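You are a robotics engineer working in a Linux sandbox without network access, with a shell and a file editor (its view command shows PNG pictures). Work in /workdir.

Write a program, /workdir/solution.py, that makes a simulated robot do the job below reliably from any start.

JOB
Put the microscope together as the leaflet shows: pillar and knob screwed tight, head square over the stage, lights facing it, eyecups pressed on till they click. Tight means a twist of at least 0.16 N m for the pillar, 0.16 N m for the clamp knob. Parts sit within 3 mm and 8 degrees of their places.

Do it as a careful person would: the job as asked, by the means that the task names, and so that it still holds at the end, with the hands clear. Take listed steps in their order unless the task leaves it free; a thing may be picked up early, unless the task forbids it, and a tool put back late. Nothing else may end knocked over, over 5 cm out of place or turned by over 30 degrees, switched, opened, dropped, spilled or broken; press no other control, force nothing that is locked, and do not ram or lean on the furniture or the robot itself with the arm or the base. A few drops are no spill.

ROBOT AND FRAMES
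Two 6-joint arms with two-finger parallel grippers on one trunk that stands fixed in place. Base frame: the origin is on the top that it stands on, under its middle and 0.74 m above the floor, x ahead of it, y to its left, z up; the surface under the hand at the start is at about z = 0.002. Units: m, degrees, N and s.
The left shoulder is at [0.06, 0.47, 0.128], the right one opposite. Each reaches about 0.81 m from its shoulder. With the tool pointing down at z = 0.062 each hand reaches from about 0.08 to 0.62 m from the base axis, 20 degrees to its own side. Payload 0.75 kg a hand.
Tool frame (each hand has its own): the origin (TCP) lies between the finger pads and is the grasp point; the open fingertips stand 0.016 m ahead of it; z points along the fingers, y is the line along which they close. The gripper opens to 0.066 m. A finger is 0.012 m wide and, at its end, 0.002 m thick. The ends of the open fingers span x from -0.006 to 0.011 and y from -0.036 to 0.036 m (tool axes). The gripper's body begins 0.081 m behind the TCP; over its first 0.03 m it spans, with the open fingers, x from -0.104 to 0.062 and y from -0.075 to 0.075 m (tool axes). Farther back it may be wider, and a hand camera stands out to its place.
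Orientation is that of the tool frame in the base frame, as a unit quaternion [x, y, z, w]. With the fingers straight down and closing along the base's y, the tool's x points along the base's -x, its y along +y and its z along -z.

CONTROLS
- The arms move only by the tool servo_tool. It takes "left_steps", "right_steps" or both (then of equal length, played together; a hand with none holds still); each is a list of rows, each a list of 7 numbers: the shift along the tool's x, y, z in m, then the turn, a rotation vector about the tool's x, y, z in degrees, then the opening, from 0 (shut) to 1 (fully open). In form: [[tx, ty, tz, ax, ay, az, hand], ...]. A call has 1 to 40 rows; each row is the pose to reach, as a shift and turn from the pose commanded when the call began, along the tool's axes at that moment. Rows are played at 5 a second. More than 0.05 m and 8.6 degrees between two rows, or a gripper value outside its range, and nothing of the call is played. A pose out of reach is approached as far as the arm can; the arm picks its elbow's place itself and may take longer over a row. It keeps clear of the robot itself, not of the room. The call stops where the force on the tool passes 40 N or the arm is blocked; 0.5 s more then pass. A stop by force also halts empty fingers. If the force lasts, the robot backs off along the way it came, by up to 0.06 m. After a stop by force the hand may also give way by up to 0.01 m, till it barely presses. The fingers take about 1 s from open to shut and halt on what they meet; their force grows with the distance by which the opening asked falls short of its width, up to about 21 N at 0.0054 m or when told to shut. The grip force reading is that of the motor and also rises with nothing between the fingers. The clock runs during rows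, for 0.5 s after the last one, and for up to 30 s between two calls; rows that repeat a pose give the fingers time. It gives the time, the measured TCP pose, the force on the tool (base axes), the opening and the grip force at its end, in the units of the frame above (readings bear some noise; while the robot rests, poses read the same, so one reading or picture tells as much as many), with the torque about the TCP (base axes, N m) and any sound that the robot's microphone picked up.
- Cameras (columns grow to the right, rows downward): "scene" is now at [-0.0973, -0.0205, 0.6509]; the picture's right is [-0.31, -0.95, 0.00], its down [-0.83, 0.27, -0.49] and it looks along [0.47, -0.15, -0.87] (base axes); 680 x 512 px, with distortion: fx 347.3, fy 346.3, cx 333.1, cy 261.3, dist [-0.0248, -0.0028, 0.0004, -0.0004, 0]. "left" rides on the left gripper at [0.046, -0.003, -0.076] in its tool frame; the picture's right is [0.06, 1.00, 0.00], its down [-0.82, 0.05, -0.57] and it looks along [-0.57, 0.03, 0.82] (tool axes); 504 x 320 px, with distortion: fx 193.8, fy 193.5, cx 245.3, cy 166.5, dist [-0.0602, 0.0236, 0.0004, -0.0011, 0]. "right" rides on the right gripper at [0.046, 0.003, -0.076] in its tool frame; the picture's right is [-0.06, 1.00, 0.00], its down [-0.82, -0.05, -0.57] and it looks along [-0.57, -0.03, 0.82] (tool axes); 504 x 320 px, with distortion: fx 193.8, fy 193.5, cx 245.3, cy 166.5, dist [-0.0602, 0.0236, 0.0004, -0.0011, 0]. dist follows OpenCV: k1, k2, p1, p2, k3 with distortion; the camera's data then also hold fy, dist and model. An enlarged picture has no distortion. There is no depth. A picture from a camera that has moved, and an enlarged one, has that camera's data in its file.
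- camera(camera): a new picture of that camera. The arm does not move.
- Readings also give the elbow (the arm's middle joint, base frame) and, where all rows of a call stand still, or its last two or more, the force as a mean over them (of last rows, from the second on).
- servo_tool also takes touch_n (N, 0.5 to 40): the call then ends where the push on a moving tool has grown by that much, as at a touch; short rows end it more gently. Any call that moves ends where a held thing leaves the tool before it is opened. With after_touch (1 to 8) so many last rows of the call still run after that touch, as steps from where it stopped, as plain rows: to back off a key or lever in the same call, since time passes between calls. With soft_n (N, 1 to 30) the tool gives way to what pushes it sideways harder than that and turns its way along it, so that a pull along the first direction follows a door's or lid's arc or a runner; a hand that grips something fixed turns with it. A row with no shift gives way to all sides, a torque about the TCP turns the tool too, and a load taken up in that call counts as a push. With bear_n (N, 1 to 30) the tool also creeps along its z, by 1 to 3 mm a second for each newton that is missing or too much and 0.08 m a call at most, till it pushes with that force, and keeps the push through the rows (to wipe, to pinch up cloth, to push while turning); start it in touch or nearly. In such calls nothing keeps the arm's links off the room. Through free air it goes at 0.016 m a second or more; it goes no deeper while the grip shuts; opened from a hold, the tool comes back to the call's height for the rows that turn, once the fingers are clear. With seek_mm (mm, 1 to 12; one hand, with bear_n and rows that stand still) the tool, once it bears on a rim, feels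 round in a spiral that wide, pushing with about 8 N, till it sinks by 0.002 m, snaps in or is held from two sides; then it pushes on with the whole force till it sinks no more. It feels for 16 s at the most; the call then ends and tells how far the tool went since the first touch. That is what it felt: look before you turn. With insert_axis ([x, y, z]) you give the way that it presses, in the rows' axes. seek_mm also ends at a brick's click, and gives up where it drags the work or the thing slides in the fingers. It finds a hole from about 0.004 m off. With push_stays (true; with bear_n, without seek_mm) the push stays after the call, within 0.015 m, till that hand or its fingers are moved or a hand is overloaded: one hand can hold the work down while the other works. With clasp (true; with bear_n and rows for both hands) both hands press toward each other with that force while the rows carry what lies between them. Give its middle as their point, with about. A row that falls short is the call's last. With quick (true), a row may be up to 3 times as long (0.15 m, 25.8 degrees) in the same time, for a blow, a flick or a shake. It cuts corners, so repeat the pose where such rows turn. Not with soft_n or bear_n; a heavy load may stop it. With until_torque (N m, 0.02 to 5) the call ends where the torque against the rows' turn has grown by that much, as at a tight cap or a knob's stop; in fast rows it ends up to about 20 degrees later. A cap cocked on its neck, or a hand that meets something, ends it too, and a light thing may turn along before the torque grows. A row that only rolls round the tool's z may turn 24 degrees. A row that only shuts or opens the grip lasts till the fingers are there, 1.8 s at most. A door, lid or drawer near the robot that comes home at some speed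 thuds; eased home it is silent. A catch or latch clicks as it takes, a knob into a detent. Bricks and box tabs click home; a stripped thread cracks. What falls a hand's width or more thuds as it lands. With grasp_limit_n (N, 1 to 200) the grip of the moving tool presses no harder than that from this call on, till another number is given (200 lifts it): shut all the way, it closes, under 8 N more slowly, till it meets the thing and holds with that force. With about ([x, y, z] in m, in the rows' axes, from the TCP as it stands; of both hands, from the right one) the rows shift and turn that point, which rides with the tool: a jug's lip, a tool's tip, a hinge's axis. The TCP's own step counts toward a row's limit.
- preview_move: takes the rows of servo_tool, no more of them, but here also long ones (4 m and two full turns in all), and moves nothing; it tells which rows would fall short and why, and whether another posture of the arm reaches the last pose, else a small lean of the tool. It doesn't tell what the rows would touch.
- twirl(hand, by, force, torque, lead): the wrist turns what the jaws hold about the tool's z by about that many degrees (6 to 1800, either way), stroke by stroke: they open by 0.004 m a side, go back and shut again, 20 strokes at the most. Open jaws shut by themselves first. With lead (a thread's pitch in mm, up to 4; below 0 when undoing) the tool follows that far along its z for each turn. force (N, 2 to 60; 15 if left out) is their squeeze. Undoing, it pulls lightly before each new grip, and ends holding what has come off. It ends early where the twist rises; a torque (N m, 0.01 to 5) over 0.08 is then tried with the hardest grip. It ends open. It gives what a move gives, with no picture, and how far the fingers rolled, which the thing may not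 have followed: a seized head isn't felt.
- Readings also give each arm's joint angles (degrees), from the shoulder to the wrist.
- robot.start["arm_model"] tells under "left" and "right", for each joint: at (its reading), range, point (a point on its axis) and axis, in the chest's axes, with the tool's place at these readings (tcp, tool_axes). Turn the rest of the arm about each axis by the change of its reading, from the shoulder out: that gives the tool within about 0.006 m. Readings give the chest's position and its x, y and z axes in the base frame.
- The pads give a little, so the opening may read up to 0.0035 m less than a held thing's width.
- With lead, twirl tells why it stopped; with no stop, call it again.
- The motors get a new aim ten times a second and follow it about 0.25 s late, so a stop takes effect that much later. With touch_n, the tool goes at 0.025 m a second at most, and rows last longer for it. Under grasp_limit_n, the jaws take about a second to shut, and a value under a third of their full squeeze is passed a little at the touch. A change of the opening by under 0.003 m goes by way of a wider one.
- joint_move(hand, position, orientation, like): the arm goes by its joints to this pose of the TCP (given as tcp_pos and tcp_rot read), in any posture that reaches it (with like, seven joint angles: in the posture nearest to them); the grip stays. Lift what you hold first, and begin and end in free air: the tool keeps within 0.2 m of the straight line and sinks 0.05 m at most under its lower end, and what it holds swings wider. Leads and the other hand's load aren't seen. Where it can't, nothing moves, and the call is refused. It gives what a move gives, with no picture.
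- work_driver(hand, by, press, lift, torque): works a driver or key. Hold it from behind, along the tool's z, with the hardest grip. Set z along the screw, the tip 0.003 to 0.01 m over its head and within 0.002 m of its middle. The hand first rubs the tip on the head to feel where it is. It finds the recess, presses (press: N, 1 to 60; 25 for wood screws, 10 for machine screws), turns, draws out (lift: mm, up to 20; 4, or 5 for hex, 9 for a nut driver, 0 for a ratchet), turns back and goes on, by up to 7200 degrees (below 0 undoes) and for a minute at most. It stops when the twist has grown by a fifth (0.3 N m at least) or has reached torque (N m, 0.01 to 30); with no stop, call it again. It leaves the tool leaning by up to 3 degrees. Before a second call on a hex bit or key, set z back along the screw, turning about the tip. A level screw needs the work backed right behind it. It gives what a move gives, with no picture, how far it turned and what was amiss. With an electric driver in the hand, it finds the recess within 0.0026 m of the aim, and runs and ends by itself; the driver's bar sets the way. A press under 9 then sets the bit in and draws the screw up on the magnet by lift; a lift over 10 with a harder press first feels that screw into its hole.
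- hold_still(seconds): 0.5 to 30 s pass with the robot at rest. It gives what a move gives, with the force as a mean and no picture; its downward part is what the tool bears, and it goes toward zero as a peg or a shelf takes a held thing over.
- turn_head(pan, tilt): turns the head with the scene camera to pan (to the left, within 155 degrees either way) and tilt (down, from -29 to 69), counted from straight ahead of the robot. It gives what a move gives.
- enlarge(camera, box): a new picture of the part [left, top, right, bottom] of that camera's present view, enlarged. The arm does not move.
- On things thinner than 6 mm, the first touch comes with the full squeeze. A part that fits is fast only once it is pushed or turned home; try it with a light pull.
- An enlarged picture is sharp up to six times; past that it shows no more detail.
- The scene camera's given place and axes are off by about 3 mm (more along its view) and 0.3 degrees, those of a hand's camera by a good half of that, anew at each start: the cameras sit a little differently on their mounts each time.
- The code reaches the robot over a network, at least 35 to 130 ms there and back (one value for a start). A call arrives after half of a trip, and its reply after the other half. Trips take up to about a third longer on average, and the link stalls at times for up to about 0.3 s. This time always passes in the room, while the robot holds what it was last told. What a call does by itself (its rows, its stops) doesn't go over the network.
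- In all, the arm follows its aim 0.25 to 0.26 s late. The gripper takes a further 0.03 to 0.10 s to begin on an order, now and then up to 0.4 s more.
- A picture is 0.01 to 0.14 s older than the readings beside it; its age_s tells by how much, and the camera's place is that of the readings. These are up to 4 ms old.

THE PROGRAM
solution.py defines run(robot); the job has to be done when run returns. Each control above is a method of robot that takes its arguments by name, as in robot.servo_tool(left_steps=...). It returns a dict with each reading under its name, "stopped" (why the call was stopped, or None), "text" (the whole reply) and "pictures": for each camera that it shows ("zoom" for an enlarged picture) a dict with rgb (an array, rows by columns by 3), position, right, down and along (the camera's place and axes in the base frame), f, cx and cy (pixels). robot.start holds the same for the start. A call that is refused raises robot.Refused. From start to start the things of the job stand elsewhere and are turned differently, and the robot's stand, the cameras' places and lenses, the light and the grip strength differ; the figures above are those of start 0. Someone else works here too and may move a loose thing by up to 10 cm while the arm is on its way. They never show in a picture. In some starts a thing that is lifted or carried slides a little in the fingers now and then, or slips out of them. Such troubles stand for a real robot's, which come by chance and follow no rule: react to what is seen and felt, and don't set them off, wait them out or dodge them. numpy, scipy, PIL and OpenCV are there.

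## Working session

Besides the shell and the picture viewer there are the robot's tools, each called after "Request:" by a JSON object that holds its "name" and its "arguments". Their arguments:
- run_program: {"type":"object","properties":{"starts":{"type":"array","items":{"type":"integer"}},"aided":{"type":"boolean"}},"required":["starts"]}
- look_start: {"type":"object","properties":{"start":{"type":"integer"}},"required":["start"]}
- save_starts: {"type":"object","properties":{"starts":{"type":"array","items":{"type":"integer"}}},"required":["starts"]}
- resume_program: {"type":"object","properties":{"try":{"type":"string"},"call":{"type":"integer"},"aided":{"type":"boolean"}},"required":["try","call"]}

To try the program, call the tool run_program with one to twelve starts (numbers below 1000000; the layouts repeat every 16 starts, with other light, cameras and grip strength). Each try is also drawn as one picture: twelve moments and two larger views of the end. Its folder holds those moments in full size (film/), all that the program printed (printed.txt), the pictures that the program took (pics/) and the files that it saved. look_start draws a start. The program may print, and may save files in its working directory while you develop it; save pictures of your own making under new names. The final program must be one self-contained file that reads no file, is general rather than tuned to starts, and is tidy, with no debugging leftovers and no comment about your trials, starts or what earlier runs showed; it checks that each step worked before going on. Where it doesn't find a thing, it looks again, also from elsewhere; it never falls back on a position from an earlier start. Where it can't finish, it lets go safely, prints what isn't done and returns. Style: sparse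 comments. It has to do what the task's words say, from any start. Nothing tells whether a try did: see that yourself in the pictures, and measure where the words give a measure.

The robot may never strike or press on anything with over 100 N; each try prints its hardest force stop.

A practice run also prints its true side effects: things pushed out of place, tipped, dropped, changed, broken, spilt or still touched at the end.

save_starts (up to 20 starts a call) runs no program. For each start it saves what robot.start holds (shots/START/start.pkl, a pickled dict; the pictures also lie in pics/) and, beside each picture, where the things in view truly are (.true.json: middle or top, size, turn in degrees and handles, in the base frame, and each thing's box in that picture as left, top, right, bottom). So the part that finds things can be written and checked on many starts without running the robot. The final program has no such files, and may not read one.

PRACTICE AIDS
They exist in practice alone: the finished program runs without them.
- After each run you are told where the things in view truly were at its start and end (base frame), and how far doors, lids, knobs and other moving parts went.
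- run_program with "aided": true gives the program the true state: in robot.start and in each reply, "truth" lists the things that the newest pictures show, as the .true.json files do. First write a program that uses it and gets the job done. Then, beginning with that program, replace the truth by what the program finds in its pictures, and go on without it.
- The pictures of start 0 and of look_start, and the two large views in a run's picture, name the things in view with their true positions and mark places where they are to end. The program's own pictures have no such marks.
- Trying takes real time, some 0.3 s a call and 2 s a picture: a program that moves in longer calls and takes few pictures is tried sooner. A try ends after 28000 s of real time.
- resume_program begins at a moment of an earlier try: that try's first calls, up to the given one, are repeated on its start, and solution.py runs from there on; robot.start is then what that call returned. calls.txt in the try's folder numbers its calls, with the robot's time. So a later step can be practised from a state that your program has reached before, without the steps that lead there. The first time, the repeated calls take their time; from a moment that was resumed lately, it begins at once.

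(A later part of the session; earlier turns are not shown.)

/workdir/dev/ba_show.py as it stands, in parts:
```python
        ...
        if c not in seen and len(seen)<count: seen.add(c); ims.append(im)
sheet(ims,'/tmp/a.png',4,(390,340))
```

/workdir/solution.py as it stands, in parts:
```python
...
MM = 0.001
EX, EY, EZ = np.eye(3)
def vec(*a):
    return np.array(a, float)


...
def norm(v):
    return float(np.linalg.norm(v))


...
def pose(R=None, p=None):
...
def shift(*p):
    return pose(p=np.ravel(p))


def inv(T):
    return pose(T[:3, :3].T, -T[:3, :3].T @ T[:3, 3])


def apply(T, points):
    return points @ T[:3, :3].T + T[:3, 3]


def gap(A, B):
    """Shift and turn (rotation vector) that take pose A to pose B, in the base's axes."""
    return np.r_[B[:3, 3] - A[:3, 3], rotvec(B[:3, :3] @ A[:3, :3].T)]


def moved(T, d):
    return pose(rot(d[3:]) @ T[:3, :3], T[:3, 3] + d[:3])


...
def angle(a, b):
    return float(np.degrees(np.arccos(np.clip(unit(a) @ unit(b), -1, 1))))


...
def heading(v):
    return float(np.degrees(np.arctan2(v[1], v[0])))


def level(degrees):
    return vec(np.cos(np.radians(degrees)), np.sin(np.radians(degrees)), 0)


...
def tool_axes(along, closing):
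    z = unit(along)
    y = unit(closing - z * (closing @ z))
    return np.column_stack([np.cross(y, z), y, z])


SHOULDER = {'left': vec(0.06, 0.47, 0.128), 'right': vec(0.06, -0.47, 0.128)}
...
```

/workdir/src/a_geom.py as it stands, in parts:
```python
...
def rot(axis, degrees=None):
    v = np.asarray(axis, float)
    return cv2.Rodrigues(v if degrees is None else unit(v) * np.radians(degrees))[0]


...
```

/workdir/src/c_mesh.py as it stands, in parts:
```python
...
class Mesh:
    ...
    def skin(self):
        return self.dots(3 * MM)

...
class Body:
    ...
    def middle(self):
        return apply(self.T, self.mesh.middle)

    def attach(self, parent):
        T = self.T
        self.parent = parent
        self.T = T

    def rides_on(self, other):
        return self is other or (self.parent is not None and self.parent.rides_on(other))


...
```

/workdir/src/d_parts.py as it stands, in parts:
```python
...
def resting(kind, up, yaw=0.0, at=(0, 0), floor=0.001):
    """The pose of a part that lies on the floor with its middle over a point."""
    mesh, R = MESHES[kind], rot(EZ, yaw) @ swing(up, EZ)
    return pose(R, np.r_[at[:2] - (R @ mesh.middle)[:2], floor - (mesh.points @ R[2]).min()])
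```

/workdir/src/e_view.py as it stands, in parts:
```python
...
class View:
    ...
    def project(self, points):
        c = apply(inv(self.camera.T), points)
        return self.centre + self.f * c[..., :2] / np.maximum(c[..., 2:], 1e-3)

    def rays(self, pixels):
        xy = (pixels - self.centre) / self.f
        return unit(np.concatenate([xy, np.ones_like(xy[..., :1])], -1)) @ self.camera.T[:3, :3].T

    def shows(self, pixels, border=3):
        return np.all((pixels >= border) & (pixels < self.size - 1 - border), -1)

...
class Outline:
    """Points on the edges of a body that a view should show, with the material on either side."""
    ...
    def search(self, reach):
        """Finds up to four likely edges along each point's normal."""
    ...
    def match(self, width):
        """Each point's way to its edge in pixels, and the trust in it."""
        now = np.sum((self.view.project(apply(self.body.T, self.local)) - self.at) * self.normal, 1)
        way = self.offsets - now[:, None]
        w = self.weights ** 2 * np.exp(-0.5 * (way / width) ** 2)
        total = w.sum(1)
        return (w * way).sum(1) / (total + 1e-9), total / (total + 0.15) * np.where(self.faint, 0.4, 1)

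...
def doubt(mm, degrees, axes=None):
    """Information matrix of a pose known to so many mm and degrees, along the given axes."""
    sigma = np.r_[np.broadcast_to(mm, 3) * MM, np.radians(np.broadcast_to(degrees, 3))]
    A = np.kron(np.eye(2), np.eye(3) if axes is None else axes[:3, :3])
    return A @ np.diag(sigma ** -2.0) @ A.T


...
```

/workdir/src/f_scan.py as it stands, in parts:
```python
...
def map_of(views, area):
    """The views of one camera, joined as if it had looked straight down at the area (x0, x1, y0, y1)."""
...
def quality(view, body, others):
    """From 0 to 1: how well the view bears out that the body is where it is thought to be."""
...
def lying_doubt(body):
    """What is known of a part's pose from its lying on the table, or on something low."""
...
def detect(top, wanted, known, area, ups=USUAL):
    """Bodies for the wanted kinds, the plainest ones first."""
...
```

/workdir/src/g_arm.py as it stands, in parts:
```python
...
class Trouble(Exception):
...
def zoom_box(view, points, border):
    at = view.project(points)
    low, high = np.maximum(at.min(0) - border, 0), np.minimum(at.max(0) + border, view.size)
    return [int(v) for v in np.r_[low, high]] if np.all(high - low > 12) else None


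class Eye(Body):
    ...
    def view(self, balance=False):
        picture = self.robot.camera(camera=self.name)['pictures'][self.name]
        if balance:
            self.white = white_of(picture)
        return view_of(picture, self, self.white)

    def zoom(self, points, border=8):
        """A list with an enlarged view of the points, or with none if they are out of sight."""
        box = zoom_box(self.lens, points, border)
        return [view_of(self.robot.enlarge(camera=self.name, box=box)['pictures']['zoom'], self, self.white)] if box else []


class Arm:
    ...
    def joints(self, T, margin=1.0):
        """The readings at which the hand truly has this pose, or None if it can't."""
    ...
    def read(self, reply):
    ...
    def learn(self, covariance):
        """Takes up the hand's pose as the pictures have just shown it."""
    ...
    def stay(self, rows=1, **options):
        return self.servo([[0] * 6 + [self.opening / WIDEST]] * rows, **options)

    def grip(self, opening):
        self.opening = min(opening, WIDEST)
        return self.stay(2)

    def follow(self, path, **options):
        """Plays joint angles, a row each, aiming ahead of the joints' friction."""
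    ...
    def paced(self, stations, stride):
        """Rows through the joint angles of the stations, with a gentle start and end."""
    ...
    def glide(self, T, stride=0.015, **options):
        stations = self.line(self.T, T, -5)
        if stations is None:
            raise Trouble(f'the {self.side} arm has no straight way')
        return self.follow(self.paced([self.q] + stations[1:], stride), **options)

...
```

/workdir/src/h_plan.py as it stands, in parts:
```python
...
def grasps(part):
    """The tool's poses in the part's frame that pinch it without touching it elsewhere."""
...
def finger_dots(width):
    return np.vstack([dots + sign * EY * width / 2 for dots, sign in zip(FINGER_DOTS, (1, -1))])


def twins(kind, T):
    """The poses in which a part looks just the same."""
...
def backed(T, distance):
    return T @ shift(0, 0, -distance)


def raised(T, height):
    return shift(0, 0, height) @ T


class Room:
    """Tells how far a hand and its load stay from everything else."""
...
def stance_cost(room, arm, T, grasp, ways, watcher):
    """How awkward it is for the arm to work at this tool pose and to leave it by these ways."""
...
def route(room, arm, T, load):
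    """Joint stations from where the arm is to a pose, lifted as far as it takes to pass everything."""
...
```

```bash
cd /workdir && python - <<'E'
import pickle,numpy as np
for s in range(16):
    d=pickle.load(open(f'shots/{s}/start.pkl','rb'))
    print(s,d['right_tcp_pos'],d['right_joint angles'],d['left_tcp_pos'])
print({k:v for k,v in d['pictures']['right'].items() if k!='rgb'})
E
cat > src/i_bench.py <<'E'


# ---------------------------------------------------------------- seeing, picking and placing

AREA = (0.04, 0.62, -0.6, 0.27)
SIGHT = (0.02, 0.76, -0.68, 0.36)
PARK = {'left': (0.25, 0.58, 0.3), 'right': (0.2, -0.68, 0.3)}


class Lost(Trouble):
    pass


def pointing_down(side, place):
    place = vec(*place)
    return pose(tool_axes(-EZ, level(heading(place - SHOULDER[side]) + 90)), place)


def corners(body):
    return apply(body.T, body.mesh.points[::5])


def leaflet_dots(top, bodies):
    """Points on the sheets that lean against the wall, and on the wall behind them."""
    rgb = top.rgb
    paper = (np.ptp(rgb, axis=2) < 0.2 * rgb.max(2)).astype(np.uint8)
    paper = cv2.morphologyEx(paper, cv2.MORPH_CLOSE, np.ones((9, 9)))
    for body in bodies:
        if body.kind in ('base', 'head', 'bracket', 'pillar'):
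            cv2.fillConvexPoly(paper, cv2.convexHull(top.project(apply(body.T, body.mesh.points)).astype(np.int32)), 0)
    paper = cv2.morphologyEx(paper, cv2.MORPH_OPEN, np.ones((60, 50)))
    labels = cv2.connectedComponents(paper)[1]
    paper = np.isin(labels, labels[0][labels[0] > 0])
    paper[int((SIGHT[1] - 0.36) * MAP_SCALE):] = False
    u = np.arange(0, paper.shape[1], 5)
    u = u[paper[:, u].any(0)]
    if not len(u):
        return np.zeros((0, 3))
    feet = np.column_stack([SIGHT[1] - (len(paper) - paper[::-1, u].argmax(0)) / MAP_SCALE, SIGHT[3] - u / MAP_SCALE, 0 * u])
    sheets = feet[:, None] + np.linspace(0, 1, 60)[:, None] * vec(0.16, 0, 0.27)
    wall = np.stack(np.meshgrid(np.percentile(feet[:, 0], 50) + 0.16, np.arange(-0.7, 0.5, 0.01), np.arange(0, 0.6, 0.01)), -1)
    return np.vstack([sheets.reshape(-1, 3), wall.reshape(-1, 3)])


class Bench:
    def __init__(self, robot):
        self.robot = robot
        self.arms = {side: Arm(robot, side) for side in ('right', 'left')}
        self.parts, self.walls, self.scene = [], np.zeros((0, 3)), None

    def named(self, kind):
        return [p for p in self.parts if p.kind == kind]

    def room(self, *without):
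        return Room([p for p in self.parts if p not in without], self.walls)

    def robot_bodies(self):
        return [b for arm in self.arms.values() for b in [arm.hand] + arm.fingers]

    def carry(self, arm, T):
        load = apply(arm.held.local, arm.held.mesh.skin[::3]) if arm.held else np.zeros((0, 3))
        arm.follow(arm.paced(route(self.room(arm.held), arm, T, load), 0.03 if arm.held else 0.04))

    def park(self, arm):
        T = pointing_down(arm.side, PARK[arm.side])
        if norm(arm.T[:3, 3] - T[:3, 3]) > 0.05:
            self.carry(arm, T)

    def chart(self):
        views = [self.scene.view(balance=not self.parts)]
        x0, x1, y0, y1 = AREA
        box = zoom_box(views[0], np.array([[x, y, z] for x in (x0, x1) for y in (y0, y1) for z in (0, 0.1)]), 0)
        us, vs = (np.linspace(box[k], box[k + 2], 4) for k in (0, 1))
        for i in range(3):
            for j in range(3):
                views += self.scene.zoom(views[0].eye + views[0].rays(np.array([[us[i], vs[j]], [us[i + 1], vs[j + 1]]])), 3)
        return views

    def survey(self):
        """Clears the view, finds the parts, and corrects the scene camera's place by them."""
        for arm in self.arms.values():
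            out = arm.T[:3, 3] - SHOULDER[arm.side]
            lifted = SHOULDER[arm.side] * (1, 1, 0) + level(heading(out)) * min(norm(out[:2]), 0.38) + EZ * max(0.3, arm.T[2, 3])
            stations = [arm.joints(pointing_down(arm.side, p)) for p in (lifted, PARK[arm.side])]
            arm.follow(arm.paced([arm.q] + stations, 0.04))
        self.robot.turn_head(pan=-22, tilt=56)
        self.scene = Eye(self.robot, 'scene', self.robot.camera(camera='scene')['pictures']['scene'])
        views = self.chart()
        self.parts = detect(map_of(views, SIGHT), [kind for kind, n in COUNT.items() for _ in range(n)], [], AREA)
        if not self.named('base'):
            raise Trouble('the base was not found')
        self.base = self.named('base')[0]
        self.base.T = resting('base', EZ, heading(self.base.T[:3, 0]), self.base.middle, TABLE)
        free = {p: lying_doubt(p) for p in self.parts}
        free[self.base], free[self.scene] = doubt((6, 6, 0.1), (0.05, 0.05, 5)), doubt(4, 0.4)
        fit(views[1:] + self.scene.zoom(corners(self.base)), self.parts, free, reaches=(3, 2, 1.2, 1))
        self.walls = leaflet_dots(map_of(views, SIGHT), self.parts)

    def calibrate(self, arm):
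        """Finds where the hand truly is, from over the table, and where its camera sits on it."""
        aim = self.base.middle if arm.side == 'right' else vec(0.24, 0.1, 0)
        arm.opening = WIDEST
        self.carry(arm, pointing_down(arm.side, aim * (1, 1, 0) + (0, -0.04 if arm.side == 'right' else 0.04, 0.24)))
        wide = arm.eye.view(balance=True)
        tips = np.vstack([apply(f.T, np.array([[0, 0, 0.016], [0, 0, -0.02]])) for f in arm.fingers])
        fit(arm.eye.zoom(tips, 25), arm.fingers, {arm.eye: doubt(1.5, 0.1)}, reaches=(3, 2, 1))
        self.align(arm, wide)
        arm.calibrated = True

    def align(self, arm, view):
        """Corrects the hand's pose by all that its camera shows."""
        shown = [p for p in self.parts if not p.rides_on(arm.hand) and view.shows(view.project(p.middle), -40)]
        others, prior, info = self.parts + arm.fingers, arm.T, arm.doubt()
        root, chance, best = np.linalg.cholesky(np.linalg.inv(info)), np.random.default_rng(0), (0.0, prior, None)
        reaches = (10, 5, 2.5, 1.5) if arm.calibrated else (25, 15, 8, 4, 2)
        for attempt in range(12 if shown else 0):
            arm.hand.T = moved(prior, root @ chance.normal(size=6) * (attempt > 0))
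            share, covariance = fit([view], shown, {arm.hand: info}, others, reaches, {arm.hand: prior}, most=120)
            best = max(best, (share, arm.T, covariance), key=lambda b: b[0])
            if best[0] > (0.6 if arm.calibrated else 0.7) - 0.02 * attempt:
                break
        arm.hand.T = best[1] if best[0] > 0.35 else prior
        if best[0] > 0.35:
            arm.learn(9 * best[2])
        return shown

    def look(self, arm, subjects, focus, scene=True):
        """Fits the hand and the subjects (a dict of their information matrices) to close views of the focus points."""
        wide = arm.eye.view()
        shown = self.align(arm, wide)
        close = arm.eye.zoom(focus, 22)
        far = self.scene.zoom(focus, 14) if scene else []
        others = self.parts + self.robot_bodies()
        bodies = list(dict.fromkeys(list(subjects) + shown))
        priors = {b: b.local for b in subjects} | {arm.hand: arm.T}
        fit([wide] + far, list(subjects), subjects, others, (8, 5, 3))
        covariance = fit([wide] + close + far, bodies, {arm.hand: arm.doubt()} | subjects, others, (3, 1.8, 1), priors, most=200)[1]
        arm.learn(4 * covariance[:6, :6])
        self.views = [wide] + close + far
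        return {b: max(quality(v, b, others) for v in self.views) for b in subjects}

    def plan(self, part, goals, arms, upright=False):
        """The cheapest arm, grasp, and poses of the part at both ends, for taking it to one of the goals."""
        room, watcher = self.room(part), self.scene.T[:3, 3]
        options, tree = grasps(part)
        starts, best = twins(part.kind, part.T), (np.inf, None)

        def tilt_cost(poses, grasp):
            tilt = min(angle((T @ grasp.tool)[:3, 2], -EZ) for T in poses[:2] + poses[-2:])
            return (tilt / 40) ** 2 if tilt < 62 else np.inf

        def cheapest(arm, grasp, poses, ways):
            costs = [stance_cost(room, arm, T @ grasp.tool, grasp, ways(T @ grasp.tool), watcher) for T in poses]
            return min(costs), poses[int(np.argmin(costs))]

        options = [(g.cost + tilt_cost(starts, g) + tilt_cost(goals, g), g) for g in options if not upright or g.lean == 0]
        for bound, grasp in sorted(options, key=lambda o: o[0]):
            if bound >= best[0] - 0.1:
                break
            fingers = np.vstack([finger_dots(grasp.width + extra) for extra in (0.005, 0.016)] + [PALM_DOTS])
            if min(tree.query(apply(backed(grasp.tool, d), fingers), distance_upper_bound=0.003)[0].min() for d in (0, 0.012, 0.024)) < 1.6 * MM:
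                continue
            for arm in arms:
                first, start = cheapest(arm, grasp, starts, lambda T: [backed(T, 0.04), raised(T, 0.03)])
                if first + grasp.cost < best[0]:
                    second, goal = cheapest(arm, grasp, goals, lambda T: [raised(T, 0.04), backed(T, 0.03)])
                    best = min(best, (grasp.cost + first + second, (arm, grasp, start, goal)), key=lambda b: b[0])
        return best

    def pick(self, arm, part, grasp, start):
        if not arm.calibrated:
            self.calibrate(arm)
        part.T = start
        arm.opening = grasp.opening
        self.carry(arm, backed(start @ grasp.tool, 0.04))
        for distance in (0.04, 0.018):
            arm.settle(backed(part.T @ grasp.tool, distance), 2)
            if self.look(arm, {part: lying_doubt(part) * 2}, corners(part), scene=distance > 0.03)[part] < 0.5:
                raise Lost(f'the {part.kind} is not where it was')
        arm.settle(backed(part.T @ grasp.tool, 0.018))
        arm.glide(part.T @ grasp.tool, 0.006)
        arm.settle(part.T @ grasp.tool, 1.0)
        arm.grip(0)
        if not -0.005 < arm.width - grasp.width < 0.003:
            raise Lost(f'the {part.kind} was missed')
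        part.attach(arm.hand)
        part.local, arm.held = shift(0, -(part.local @ grasp.tool)[1, 3], 0) @ part.local, part
        arm.glide(raised(arm.T, 0.03), 0.01)
        self.check_hold(arm)

    def check_hold(self, arm):
        part = arm.held
        if self.look(arm, {part: doubt(2, 4)}, corners(part), scene=False)[part] < 0.5:
            raise Lost(f'the {part.kind} has slipped')

    def hover(self, arm, host, seat, height):
        """Holds the part over its seat on the host, as both cameras see them."""
        part = arm.held
        target = lambda h: raised(host.T @ seat, h) @ inv(part.local)
        self.carry(arm, target(height + 0.012))
        for h in (height + 0.012, height, height):
            arm.settle(target(h), 1.5)
            focus = np.vstack([corners(part), apply(host.T @ seat, part.mesh.points[::5])])
            self.look(arm, {part: doubt(1.5, 3), self.base: doubt((1, 1, 0.1), (0.05, 0.05, 0.5))}, focus)
            d = gap(arm.T, target(h))
            if h == height and norm(d[:2]) < 1.5 * MM and np.degrees(norm(d[3:])) < 1.5:
                break
        arm.settle(target(height), 0.6)

    def release(self, arm, opening, parent=None):
        part, arm.held = arm.held, None
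        part.attach(parent)
        arm.grip(opening)
        arm.glide(backed(arm.T, 0.04), 0.012)
E
cat > dev/hook.py <<'E'


# ---- development only
import pickle, os, time
np.set_printoptions(precision=1, suppress=True, linewidth=200)
KIND={'microscope base':'base','gooseneck light':'light','stage plate':'plate','focus bracket':'bracket','microscope head':'head','eyepiece':'eyepiece','pillar':'pillar','clamp knob':'knob','eyecup':'eyecup'}
LOG = open('log.txt', 'w')
def log(*a): print(f'[{Spy.n}]', *a, file=LOG, flush=True)
class Spy:
    n = 0; truth = []
    def __init__(self, robot): self.r = robot; self.start = robot.start; self.Refused = robot.Refused
    def __getattr__(self, name):
        def call(**k):
            r = getattr(self.r, name)(**k); Spy.n += 1
            if r.get('truth') and name == 'camera' and k['camera'] == 'scene': Spy.truth = r['truth']
            extra = {a: b for a, b in k.items() if not a.endswith('steps')}
            if name not in ('camera', 'enlarge', 'turn_head') and (extra or r.get('stopped') or 'sound' in r['text']):
                s = 'left' if 'left_steps' in k or k.get('hand') == 'left' else 'right'
                keep = [l for l in r['text'].splitlines() if not l.startswith(('left', 'right', 'chest', 'head pan', 'truth', 'time_s'))]
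                log('  ', name, extra, 't', r['time_s'], 'F', r.get(s + '_mean force', r[s + '_force']), 'Tq', r[s + '_torque'], 'w', r[s + '_grip_width'], '|', ' / '.join(keep)[:500])
            return r
        return call
def draw(view, bodies, others=(), k=1):
    im = (np.clip(view.rgb * 0.85, 0, 1) ** 0.7 * 255).astype(np.uint8)
    im = cv2.resize(im, None, fx=k, fy=k, interpolation=cv2.INTER_CUBIC)
    for b in bodies:
        o = Outline(view, b, list(bodies) + list(others), spacing=5, most=800)
        o.search(3)
        for p, t, fa in zip(o.at, o.match(1.2)[1], o.faint):
            cv2.circle(im, tuple(np.round(((p + .5) * k - .5) * 16).astype(int)), 12, ((0, 255, 255) if fa else (0, 255, 0)) if t > .25 else ((255, 0, 255) if fa else (255, 0, 0)), -1, cv2.LINE_AA, 4)
    return im
def strip(ims, name):
    ims = [cv2.resize(i, (i.shape[1] * 320 // i.shape[0], 320), interpolation=cv2.INTER_AREA) for i in ims]
    cv2.imwrite(name, np.hstack(ims)[..., ::-1])
def pr(d): return f'{d[:3] * 1000} {np.degrees(d[3:])}'
_look = Bench.look
def look(self, arm, subjects, *a, **k):
    T0 = arm.T; L = {b: b.T if b.parent is None else b.local for b in subjects}; t0 = time.process_time()
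    q = _look(self, arm, subjects, *a, **k)
    log('look', arm.side[0], 'hand', pr(gap(T0, arm.T)), '|', ' | '.join(f'{b.kind} q={q[b]:.2f} {pr(gap(L[b], b.local))}' for b in subjects), f'cpu {time.process_time() - t0:.1f}')
    strip([draw(v, self.parts + arm.fingers, self.robot_bodies()) for v in self.views], f'look{Spy.n:04d}.jpg')
    return q
Bench.look = look
def wrap_log(cls, name, after=None):
    f = getattr(cls, name)
    def g(self, *a, **k):
        t0 = time.process_time(); r = f(self, *a, **k)
        log(name, after(self, r, *a) if after else '', f'cpu {time.process_time() - t0:.1f}'); return r
    setattr(cls, name, g)
wrap_log(Bench, 'survey', lambda s, r: ' '.join(f'{p.kind}:{p.score:.2f}' for p in s.parts))
wrap_log(Bench, 'calibrate', lambda s, r, arm: f'{arm.error[:6]} {arm.error[6:9]*1000} eye {arm.eye.local[:3,3]*1000}')
wrap_log(Bench, 'plan', lambda s, r, part, *a: f'{part.kind} cost {r[0]:.2f} ' + (f'{r[1][0].side} lean {r[1][1].lean} q {r[1][0].joints(r[1][2] @ r[1][1].tool)} -> {r[1][0].joints(r[1][3] @ r[1][1].tool)}' if r[1] else ''))
wrap_log(Arm, 'grip', lambda s, r, o: f'{o:.3f} -> {s.width}')
_settle = Arm.settle
def settle(self, T, *a):
    n = Spy.n; d0 = gap(self.T, T); _settle(self, T, *a); log('  settle', Spy.n - n, 'calls', pr(gap(self.T, T)))
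Arm.settle = settle
def save(bench, name):
    objs = {'parts': bench.parts}
    class P(pickle.Pickler):
        def persistent_id(self, o):
            if isinstance(o, Spy): return ('robot',)
            if isinstance(o, Mesh): return ('mesh', [k for k, m in ALL_MESHES.items() if m is o][0])
            if isinstance(o, type) and o.__name__ in globals() and globals()[o.__name__] is o and o.__module__ == Bench.__module__: return ('cls', o.__name__)
    bench.views = []
    with open(f'{name}_{Spy.n + Spy.base}.pkl', 'wb') as f: P(f).dump(bench)
    log('saved', name)
def load(robot, path):
    class U(pickle.Unpickler):
        def persistent_load(self, p): return robot if p[0] == 'robot' else ALL_MESHES[p[1]] if p[0] == 'mesh' else globals()[p[1]]
    b = U(open(path, 'rb')).load(); Spy.base = int(path.split('_')[-1][:-4])
    for arm in b.arms.values(): arm.read(robot.start) if arm.side + '_tcp_pos' in robot.start else None
    return b
Spy.base = 0
ALL_MESHES = dict(MESHES, palm=PALM, f0=FINGERS[0], f1=FINGERS[1])
def truth(bench, kinds):
    bench.robot.camera(camera='scene')
    for t in Spy.truth:
        if KIND.get(t['name']) in kinds: log('   truth', t['name'], t['centre'], 'yaw', t.get('yaw'), 'tilt', t.get('tilt'), t.get('foot_top_z'))
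E
cat > dev/build.sh <<'E'
#!/bin/sh
cd /workdir && cat src/*.py "$@" > solution.py && python -m py_compile solution.py
E
chmod +x dev/build.sh
cat > dev/x.py <<'E'
def press(arm, part, goal, force, seek=None, rows=6):
    axis = arm.T[:3, :3].T @ -EZ
    opt = {'seek_mm': seek} if seek else {}
    r = arm.stay(rows, bear_n=force, insert_axis=[float(v) for v in axis], **opt)
    log('   press -> left', pr(gap(part.T, goal)))
    return r
def run(robot):
    robot = Spy(robot); b = Bench(robot); b.survey(); save(b, 'survey')
    arm = b.arms['right']
    part = b.named('plate')[0]
    seat = shift(0, STAGE * MM, 0.0175)
    cost, (arm, grasp, start, goal) = b.plan(part, twins('plate', b.base.T @ seat), [arm])
    seat = inv(b.base.T) @ goal
    b.pick(arm, part, grasp, start)
    b.hover(arm, b.base, seat, 0.008); save(b, 'hover')
    arm.glide(raised(b.base.T @ seat, 0.002) @ inv(part.local), 0.004)
    press(arm, part, b.base.T @ seat, 4)
    b.release(arm, grasp.opening, b.base)
    b.look(arm, {part: doubt(2, 2)}, corners(part)); log('result', pr(gap(b.base.T @ seat, part.T)))
    truth(b, ('base', 'plate')); save(b, 'plate')
E
dev/build.sh dev/hook.py dev/x.py
```

```text
0 [0.2789, -0.3125, 0.3343] [35.8, -13.0, 0.0, 83.5, 0.0, 110.6, 35.6] [0.3947, 0.4702, 0.2018]
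1 [0.31, -0.2813, 0.3093] [37.1, -6.3, 0.0, 81.5, 0.0, 105.8, 36.9] [0.2875, -0.0062, 0.2141]
2 [0.3472, -0.4304, 0.2799] [7.8, -11.8, 0.0, 93.0, 0.1, 99.9, 7.7] [0.3959, 0.4712, 0.2721]
3 [0.3931, -0.3545, 0.2163] [19.1, -0.5, 0.0, 92.9, -0.1, 88.9, 19.4] [0.2872, -0.006, 0.2134]
4 [0.313, -0.4087, 0.3464] [13.7, -13.9, 0.0, 81.8, -0.1, 113.0, 13.7] [0.2878, -0.0092, 0.2145]
5 [0.2882, -0.3773, 0.2436] [22.1, -20.6, 0.0, 108.1, 0.0, 93.6, 21.9] [0.395, 0.4714, 0.2362]
6 [0.3279, -0.2604, 0.2833] [38.1, -2.0, 0.0, 81.9, -0.1, 101.3, 38.0] [0.347, 0.0579, 0.2141]
7 [0.3136, -0.1609, 0.2155] [50.6, 8.6, 0.0, 81.5, 0.2, 91.0, 50.0] [0.3391, 0.0952, 0.2135]
8 [0.2784, -0.219, 0.3215] [49.0, -1.6, 0.0, 73.9, 0.1, 108.9, 48.8] [0.3944, 0.4703, 0.202]
9 [0.3458, -0.3814, 0.323] [17.2, -8.2, 0.0, 80.8, -0.1, 108.4, 17.2] [0.3944, 0.4689, 0.2018]
10 [0.3513, -0.3751, 0.2864] [18.1, -8.5, 0.0, 88.4, 0.0, 101.3, 17.9] [0.2879, -0.0035, 0.2136]
11 [0.3503, -0.2266, 0.2162] [40.0, 4.5, 0.0, 86.7, 0.0, 89.9, 39.6] [0.3511, 0.0299, 0.2131]
12 [0.3941, -0.4713, 0.2018] [-0.2, -3.7, 0.0, 99.5, 0.0, 85.5, -0.3] [0.3953, 0.469, 0.2026]
13 [0.3316, -0.3808, 0.2836] [18.2, -12.4, 0.0, 92.9, 0.0, 100.6, 18.1] [0.3959, 0.4686, 0.2764]
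14 [0.4349, -0.3534, 0.2158] [17.3, 7.1, 0.0, 83.4, 0.0, 90.6, 17.2] [0.2878, 0.0013, 0.2135]
15 [0.2945, -0.3438, 0.2971] [28.3, -15.7, 0.0, 93.4, 0.0, 103.3, 28.2] [0.3963, 0.4701, 0.2903]
{'position': array([ 0.2483, -0.3403,  0.3743]), 'right': array([ 0.0605,  0.9982, -0.0083]), 'down': array([ 0.8248, -0.0453,  0.5635]), 'along': array([ 0.5621, -0.0409, -0.826 ]), 'f': 193.8, 'cx': 245.3, 'cy': 166.5, 'fy': 193.5, 'dist': array([-0.0602,  0.0236,  0.0004, -0.0011,  0.    ]), 'model': 'radial', 'age_s': 0.041}
```

Request:
{"name": "run_program", "arguments": {"starts": [9], "aided": true}}

```text
start 9: the program ran to its end; ended at 77 s after 62 calls; force stops 0; side effects: none; picture: runs/008_start9/film.png
truly, at the start (base frame, m): microscope base middle [0.31, -0.181, 0.019], turned -100.0 degrees; gooseneck light middle [0.216, 0.007, 0.009], turned -58.0 degrees; gooseneck light middle [0.5, -0.018, 0.01], turned -14.0 degrees; stage plate middle [0.131, 0.005, 0.004], turned -110.0 degrees; focus bracket middle [0.381, -0.435, 0.025], turned 75.0 degrees; microscope head middle [0.172, -0.342, 0.052], turned -20.0 degrees; eyepiece middle [0.22, -0.431, 0.022], turned -146.0 degrees; eyepiece middle [0.275, -0.34, 0.022], turned 31.0 degrees; pillar middle [0.458, 0.046, 0.076], turned 157.0 degrees; clamp knob middle [0.339, 0.044, 0.014], turned 161.0 degrees; eyecup middle [0.337, -0.307, 0.012], turned -101.0 degrees; eyecup middle [0.476, -0.304, 0.012], turned -156.0 degrees; keypad middle [0.308, 0.54, 0.015], turned -87.0 degrees; back cover middle [0.452, 0.34, 0.008], turned -2.0 degrees; earpiece middle [0.354, 0.311, 0.015], turned -90.0 degrees; display middle [0.308, 0.62, 0.015], turned -94.0 degrees
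truly, at the end (base frame, m): microscope base middle [0.31, -0.181, 0.019], turned -100.0 degrees; gooseneck light middle [0.216, 0.007, 0.009], turned -58.0 degrees; gooseneck light middle [0.5, -0.018, 0.01], turned -14.0 degrees; stage plate middle [0.276, -0.175, 0.025], turned -65.0 degrees; focus bracket middle [0.381, -0.435, 0.025], turned 75.0 degrees; microscope head middle [0.172, -0.342, 0.052], turned -20.0 degrees; eyepiece middle [0.22, -0.431, 0.022], turned -146.0 degrees; eyepiece middle [0.275, -0.34, 0.022], turned 31.0 degrees; pillar middle [0.458, 0.046, 0.076], turned 157.0 degrees; clamp knob middle [0.339, 0.044, 0.014], turned 161.0 degrees; eyecup middle [0.337, -0.307, 0.012], turned -101.0 degrees; eyecup middle [0.476, -0.304, 0.012], turned -156.0 degrees; peg rack middle [0.299, -0.052, 0.013], turned -91.0 degrees; keypad middle [0.308, 0.54, 0.015], turned -87.0 degrees; display middle [0.308, 0.62, 0.015], turned -94.0 degrees; ribbed parts mat middle [0.308, 0.62, 0.008], turned -90.0 degrees
```

```bash
cd /workdir/runs/008_start9 && cat log.txt && ls && cat > /workdir/dev/looks.py <<'E'
import sys,glob,cv2,numpy as np
d=sys.argv[1]; lo=int(sys.argv[2]) if len(sys.argv)>2 else 0; hi=int(sys.argv[3]) if len(sys.argv)>3 else 9999
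fs=[f for f in sorted(glob.glob(f'/workdir/runs/{d}*/look*.jpg')) if lo<=int(f[-8:-4])<=hi]
ims=[cv2.putText(cv2.imread(f),f[-8:-4],(5,20),0,.7,(0,0,255),2) for f in fs]
W=max(i.shape[1] for i in ims)
cv2.imwrite('/tmp/a.png',np.vstack([np.pad(i,((0,0),(0,W-i.shape[1]),(0,0))) for i in ims]))
E
python /workdir/dev/looks.py 008
```

```text
[15] survey base:0.97 rack:0.94 pillar:0.94 bracket:0.93 head:0.91 light:0.95 eyecup:0.97 light:0.94 plate:0.94 eyepiece:0.96 eyecup:0.95 knob:0.94 eyepiece:0.92 cpu 22.8
[15] saved survey
[15] plan plate cost 1.97 right lean 7.5 q [77.8 31.6 84.8  7.7 63.6 87.8] -> [ 51.7  16.1 106.8   2.4  64.3  15.8] cpu 5.5
[18] calibrate [-0.9  0.1 -0.4  0.2  1.1 -2.4] [ 1.8 -0.8  0.8] eye [ 44.8   3.1 -76.1] cpu 0.5
[21]   settle 2 calls [ 0.4 -1.  -0.4] [ 0.  -0.4 -0. ]
[24] look r hand [-4.6 -2.2 -0.8] [0.4 0.2 0.2] | plate q=0.99 [0.1 0.  0. ] [ 0.4 -0.5  0.3] cpu 0.4
[25]   settle 1 calls [0.  0.2 0.9] [ 0.2 -0.1 -0.2]
[27] look r hand [ 1.2 -0.6  0.5] [ 0.4  0.2 -0.2] | plate q=0.99 [ 0.5 -0.1  0.4] [0.4 1.  0.4] cpu 0.3
[29]   settle 2 calls [-0.  -0.1 -0.6] [ 0.2 -0.   0. ]
[34]   settle 4 calls [ 0.2 -0.4 -1.1] [-0.1  0.  -0.3]
[35] grip 0.000 -> 0.0581 cpu 0.0
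[38] look r hand [-0.4 -1.3  4.5] [0.7 1.4 0.4] | plate q=0.96 [-0.5  0.1  0.4] [-0.4 -0.4  0.2] cpu 0.3
[43]   settle 4 calls [-1.4 -1.6 -1.4] [-0.2  0.3 -0.1]
[46] look r hand [ 0.9  2.3 -4.4] [-1.8 -1.5 -0.5] | plate q=0.95 [ 0.3  0.  -0.5] [-1.6  0.8 -0. ] | base q=0.83 [-0.1 -0.1  0.1] [-0.  0. -0.] cpu 0.6
[47]   settle 1 calls [ 0.8 -0.9  0.3] [-0.1 -0.  -0.1]
[50] look r hand [0.1 0.1 0.1] [-0.1 -0.  -0.1] | plate q=0.92 [-0.  -0.1  0. ] [0.1 0.1 0.1] | base q=0.80 [-0.3  0.   0.1] [-0.  -0.   0.1] cpu 0.6
[54]   settle 4 calls [-0.1 -0.9 -0.5] [-0.3 -0.  -0.1]
[54] saved hover
[56]    servo_tool {'bear_n': 4, 'insert_axis': [-0.10968437364718929, 0.026172351842958536, 0.9936218325784876]} t 72.9 F [-0.03, 0.09, 6.46] Tq [-0.15, -0.15, 0.05] w 0.0581 | 
[56]    press -> left [-1.1  0.7 -1.3] [-0.3  0.4  0.2]
[57] grip 0.066 -> 0.0659 cpu 0.0
[61] look r hand [-0.9  0.1 -0.1] [-0.  -0.4  0.2] | plate q=0.87 [-0.4 -0.8 -2.3] [ 0.4 -0.6 -0.5] cpu 0.6
[61] result [ 0.4 -0.1 -0.9] [-0.3 -0.8 -0.7]
[62]    truth microscope base [0.31, -0.181, 0.019] yaw -100.0 tilt 0 [0.002, 0.035]
[62]    truth stage plate [0.276, -0.175, 0.025] yaw -65.0 tilt 0 [0.021, 0.029]
[62] saved plate
calls.txt
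film
film.png
hover_54.pkl
log.txt
look0024.jpg
look0027.jpg
look0038.jpg
look0046.jpg
look0050.jpg
look0061.jpg
pics
plate_62.pkl
printed.txt
solution.py
survey_15.pkl
```

View /tmp/a.png

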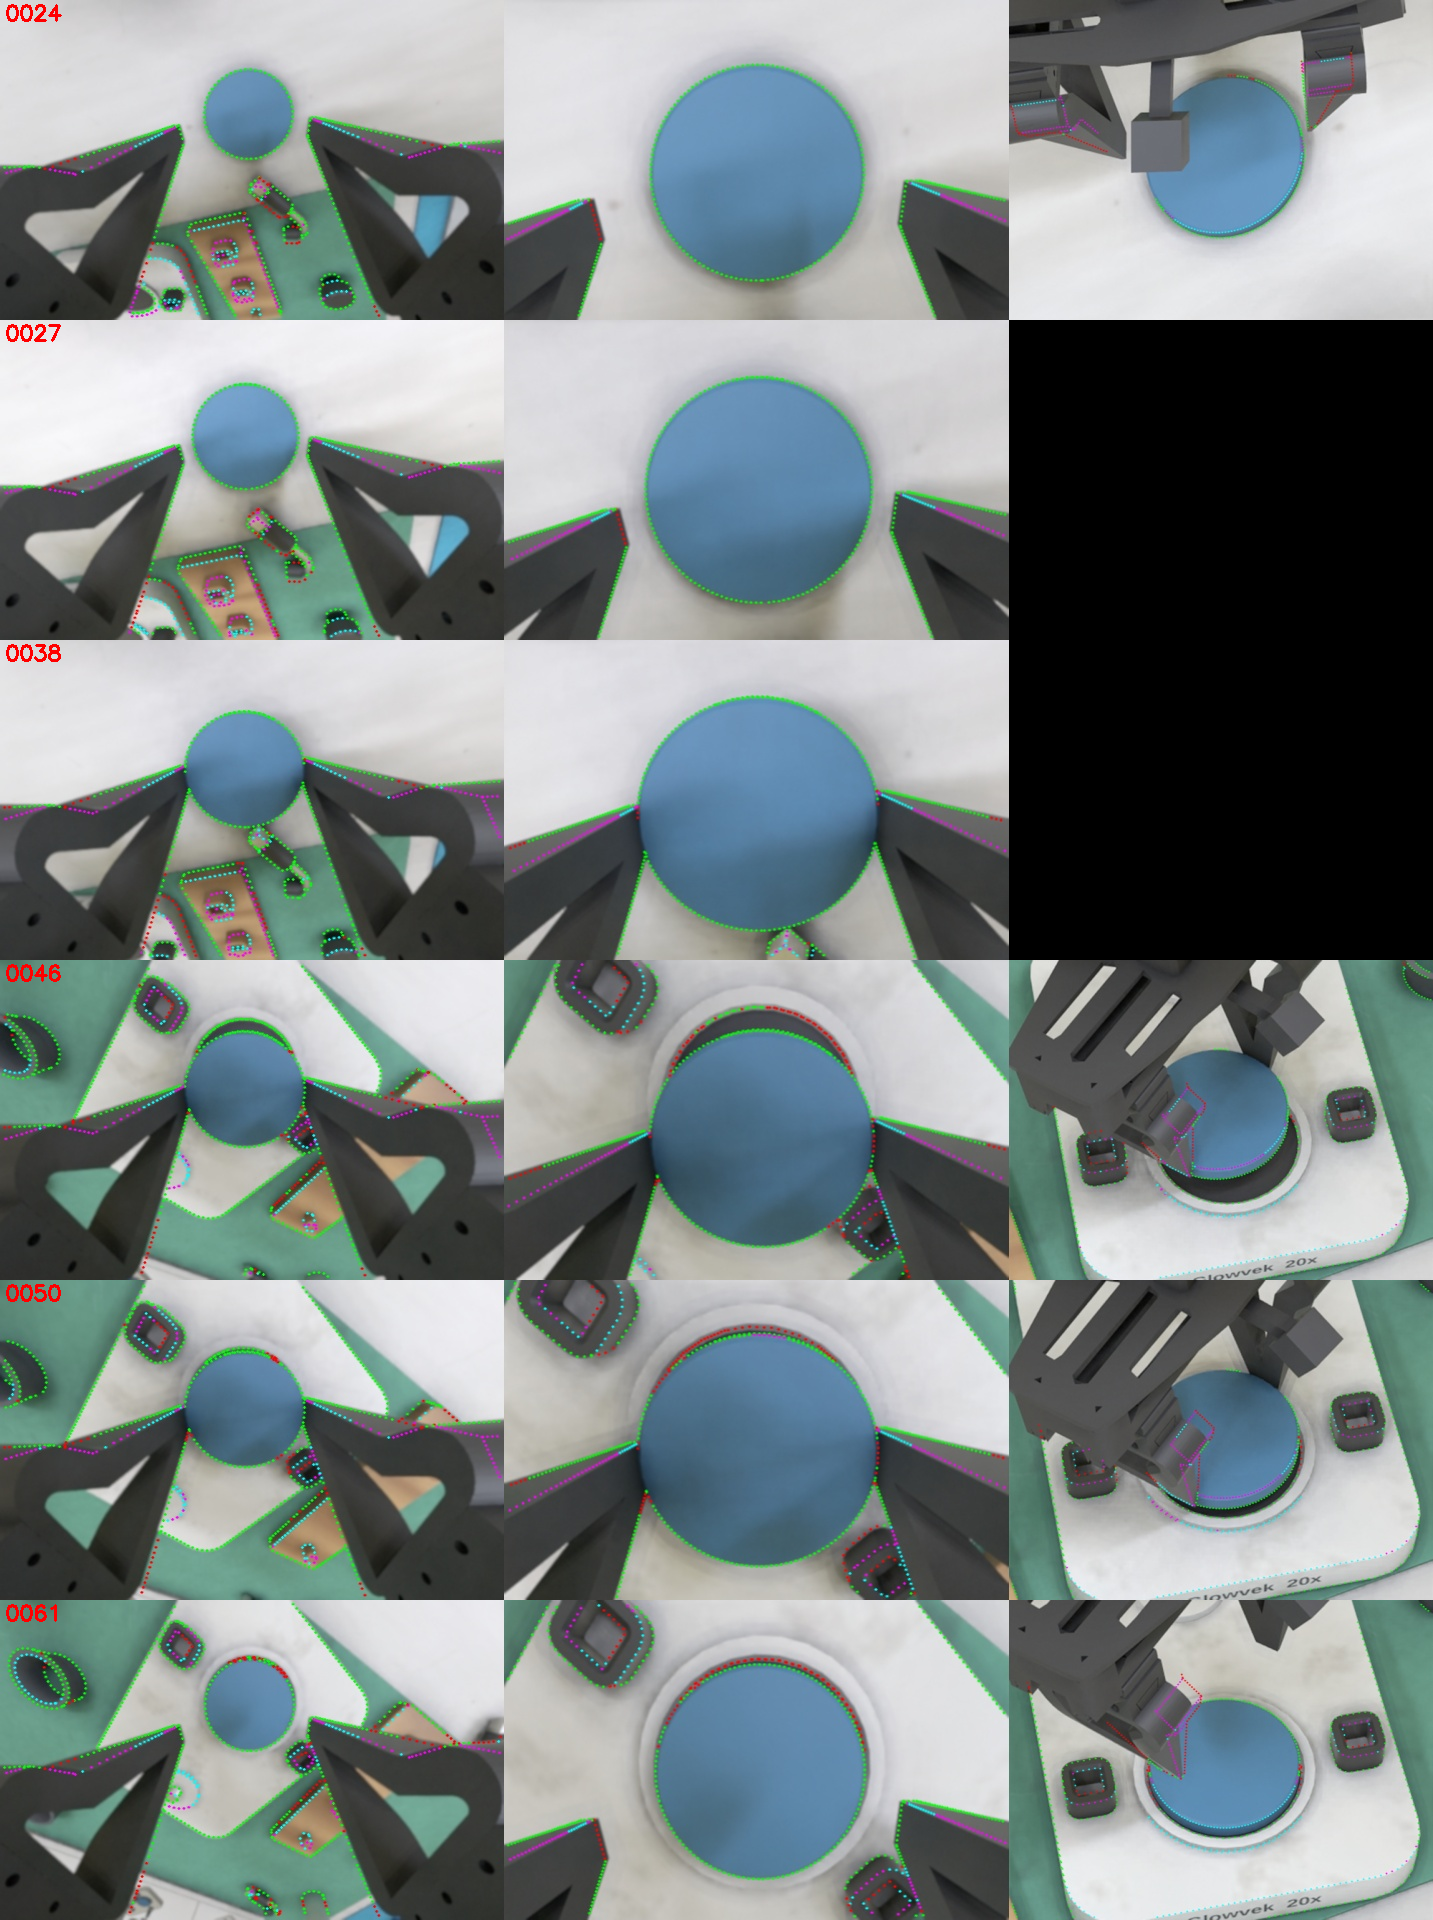

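```bash
cd /workdir && python - <<'E'
s=open('/workdir/src/i_bench.py').read()
old=s[s.index("    def align(self"):s.index("    def plan(self")]
new='''    def sight(self, arm, views, landmarks, subjects, reaches, priors):
        """Fits the hand and the subjects, allowing for small errors in the landmarks' places."""
        loose = {b: doubt(2, 2) if b.kind == 'light' else doubt(0.8, 0.5) for b in landmarks if b not in subjects and b is not self.base}
        kept = {b: b.local for b in loose}
        share, covariance = fit(views, list(dict.fromkeys(list(subjects) + landmarks)), {arm.hand: arm.doubt()} | subjects | loose,
                                self.parts + self.robot_bodies(), reaches, priors, most=160)
        for b, local in kept.items():
            b.local = local
        return share, covariance[:6, :6]

    def align(self, arm, view):
        """Corrects the hand's pose by all that its camera shows."""
        shown = [p for p in self.parts if not p.rides_on(arm.hand) and view.shows(view.project(p.middle), -40)]
        prior, best = arm.T, (0.0, arm.T, None)
        root, chance = np.linalg.cholesky(np.linalg.inv(arm.doubt())), np.random.default_rng(0)
        reaches = (10, 5, 2.5, 1.5) if arm.calibrated else (25, 15, 8, 4, 2)
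        for attempt in range(12 if shown else 0):
            arm.hand.T = moved(prior, root @ chance.normal(size=6) * (attempt > 0))
            share, covariance = self.sight(arm, [view], shown, {}, reaches, {arm.hand: prior})
            best = max(best, (share, arm.T, covariance), key=lambda b: b[0])
            if best[0] > (0.6 if arm.calibrated else 0.7) - 0.02 * attempt:
                break
        arm.hand.T = best[1] if best[0] > 0.35 else prior
        return shown, best[2] if best[0] > 0.35 else None

    def look(self, arm, subjects, focus, scene=True):
        """Fits the hand and the subjects (a dict of their information matrices) to close views of the focus points."""
        priors = {b: b.local for b in [arm.hand, *subjects]}
        wide = arm.eye.view()
        shown = self.align(arm, wide)[0]
        close = arm.eye.zoom(focus, 22)
        far = self.scene.zoom(focus, 14) if scene else []
        others = self.parts + self.robot_bodies()
        fit([wide] + far, list(subjects), subjects, others, (8, 5, 3))
        self.views = [wide] + close + far
        arm.learn(self.sight(arm, self.views, shown, subjects, (3, 1.8, 1), priors)[1])
        return {b: max(quality(v, b, others) for v in self.views) for b in subjects}

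'''
s=s.replace(old,new).replace("        self.align(arm, wide)\n        arm.calibrated","        covariance = self.align(arm, wide)[1]\n        if covariance is None:\n            raise Trouble(f'the {arm.side} camera does not show the parts')\n        arm.learn(covariance)\n        arm.calibrated")
open('/workdir/src/i_bench.py','w').write(s)
E
cat > dev/x.py <<'E'
def press(arm, part, goal, force, seek=None, rows=6):
    axis = arm.T[:3, :3].T @ -EZ
    opt = {'seek_mm': seek} if seek else {}
    r = arm.stay(rows, bear_n=force, insert_axis=[float(v) for v in axis], **opt)
    log('   press -> left', pr(gap(part.T, goal)))
    return r
def run(robot):
    robot = Spy(robot); b = load(robot, '/workdir/runs/008_start9/plate_62.pkl')
    arm = b.arms['right']
    seats = [pose(rot(EZ, 90 + 90 * s), vec(s * SOCKET, STAGE, 18.4) * MM) for s in (1, -1)]
    for part in b.named('light'):
        log(part.middle * 1000, part.T[2, :3] * 100)
        for seat in seats: b.plan(part, [b.base.T @ seat], [arm])
    part = min(b.named('light'), key=lambda p: p.middle[0])
    cost, (arm, grasp, start, goal) = b.plan(part, [b.base.T @ s for s in seats], [arm])
    seat = inv(b.base.T) @ goal
    b.pick(arm, part, grasp, start)
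    b.hover(arm, b.base, seat, 0.016); save(b, 'hover')
    arm.glide(raised(b.base.T @ seat, 0.011) @ inv(part.local), 0.004)
    press(arm, part, b.base.T @ seat, 5)
    b.look(arm, {part: doubt(2, 3)}, corners(part)); log('result', pr(gap(b.base.T @ seat, part.T)))
    press(arm, part, b.base.T @ seat, 12, 3)
    b.release(arm, grasp.opening, b.base)
    b.look(arm, {part: doubt(2, 2)}, corners(part)); log('result', pr(gap(b.base.T @ seat, part.T)))
    truth(b, ('base', 'light')); save(b, 'light')
E
dev/build.sh dev/hook.py dev/x.py; tail -3 runs/008_start9/calls.txt
```

```text
60 76.3 s enlarge
61 76.3 s enlarge
62 77.0 s camera
```

Request:
{"name": "resume_program", "arguments": {"try": "008_start9", "call": 62, "aided": true}}

```text
start 9: the program ran to its end; ended at 143 s after 53 calls; force stops 0; side effects: ms lamp0 is still touched; picture: runs/009_start9/film.png
truly, at the start (base frame, m): microscope base middle [0.31, -0.181, 0.019], turned -100.0 degrees; gooseneck light middle [0.216, 0.007, 0.009], turned -58.0 degrees; gooseneck light middle [0.5, -0.018, 0.01], turned -14.0 degrees; stage plate middle [0.131, 0.005, 0.004], turned -110.0 degrees; focus bracket middle [0.381, -0.435, 0.025], turned 75.0 degrees; microscope head middle [0.172, -0.342, 0.052], turned -20.0 degrees; eyepiece middle [0.22, -0.431, 0.022], turned -146.0 degrees; eyepiece middle [0.275, -0.34, 0.022], turned 31.0 degrees; pillar middle [0.458, 0.046, 0.076], turned 157.0 degrees; clamp knob middle [0.339, 0.044, 0.014], turned 161.0 degrees; eyecup middle [0.337, -0.307, 0.012], turned -101.0 degrees; eyecup middle [0.476, -0.304, 0.012], turned -156.0 degrees; keypad middle [0.308, 0.54, 0.015], turned -87.0 degrees; back cover middle [0.452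, 0.34, 0.008], turned -2.0 degrees; earpiece middle [0.354, 0.311, 0.015], turned -90.0 degrees; display middle [0.308, 0.62, 0.015], turned -94.0 degrees
truly, at the end (base frame, m): microscope base middle [0.31, -0.181, 0.019], turned -100.0 degrees; gooseneck light middle [0.266, -0.124, 0.064], turned -95.0 degrees; gooseneck light middle [0.5, -0.018, 0.01], turned -14.0 degrees; stage plate middle [0.276, -0.175, 0.025], turned -65.0 degrees; focus bracket middle [0.381, -0.435, 0.025], turned 75.0 degrees; microscope head middle [0.172, -0.342, 0.052], turned -20.0 degrees; eyepiece middle [0.275, -0.34, 0.022], turned 31.0 degrees; pillar middle [0.458, 0.046, 0.076], turned 157.0 degrees; clamp knob middle [0.339, 0.044, 0.014], turned 161.0 degrees; eyecup middle [0.337, -0.307, 0.012], turned -101.0 degrees; eyecup middle [0.476, -0.304, 0.012], turned -156.0 degrees; peg rack middle [0.299, -0.052, 0.013], turned -91.0 degrees; keypad middle [0.308, 0.54, 0.015], turned -87.0 degrees; display middle [0.308, 0.62, 0.015], turned -94.0 degrees; sim card middle [0.26, 0.187, 0.013], turned -90.0 degrees; phone camera middle [0.354, 0.175, 0.016], turned -90.0 degrees
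```

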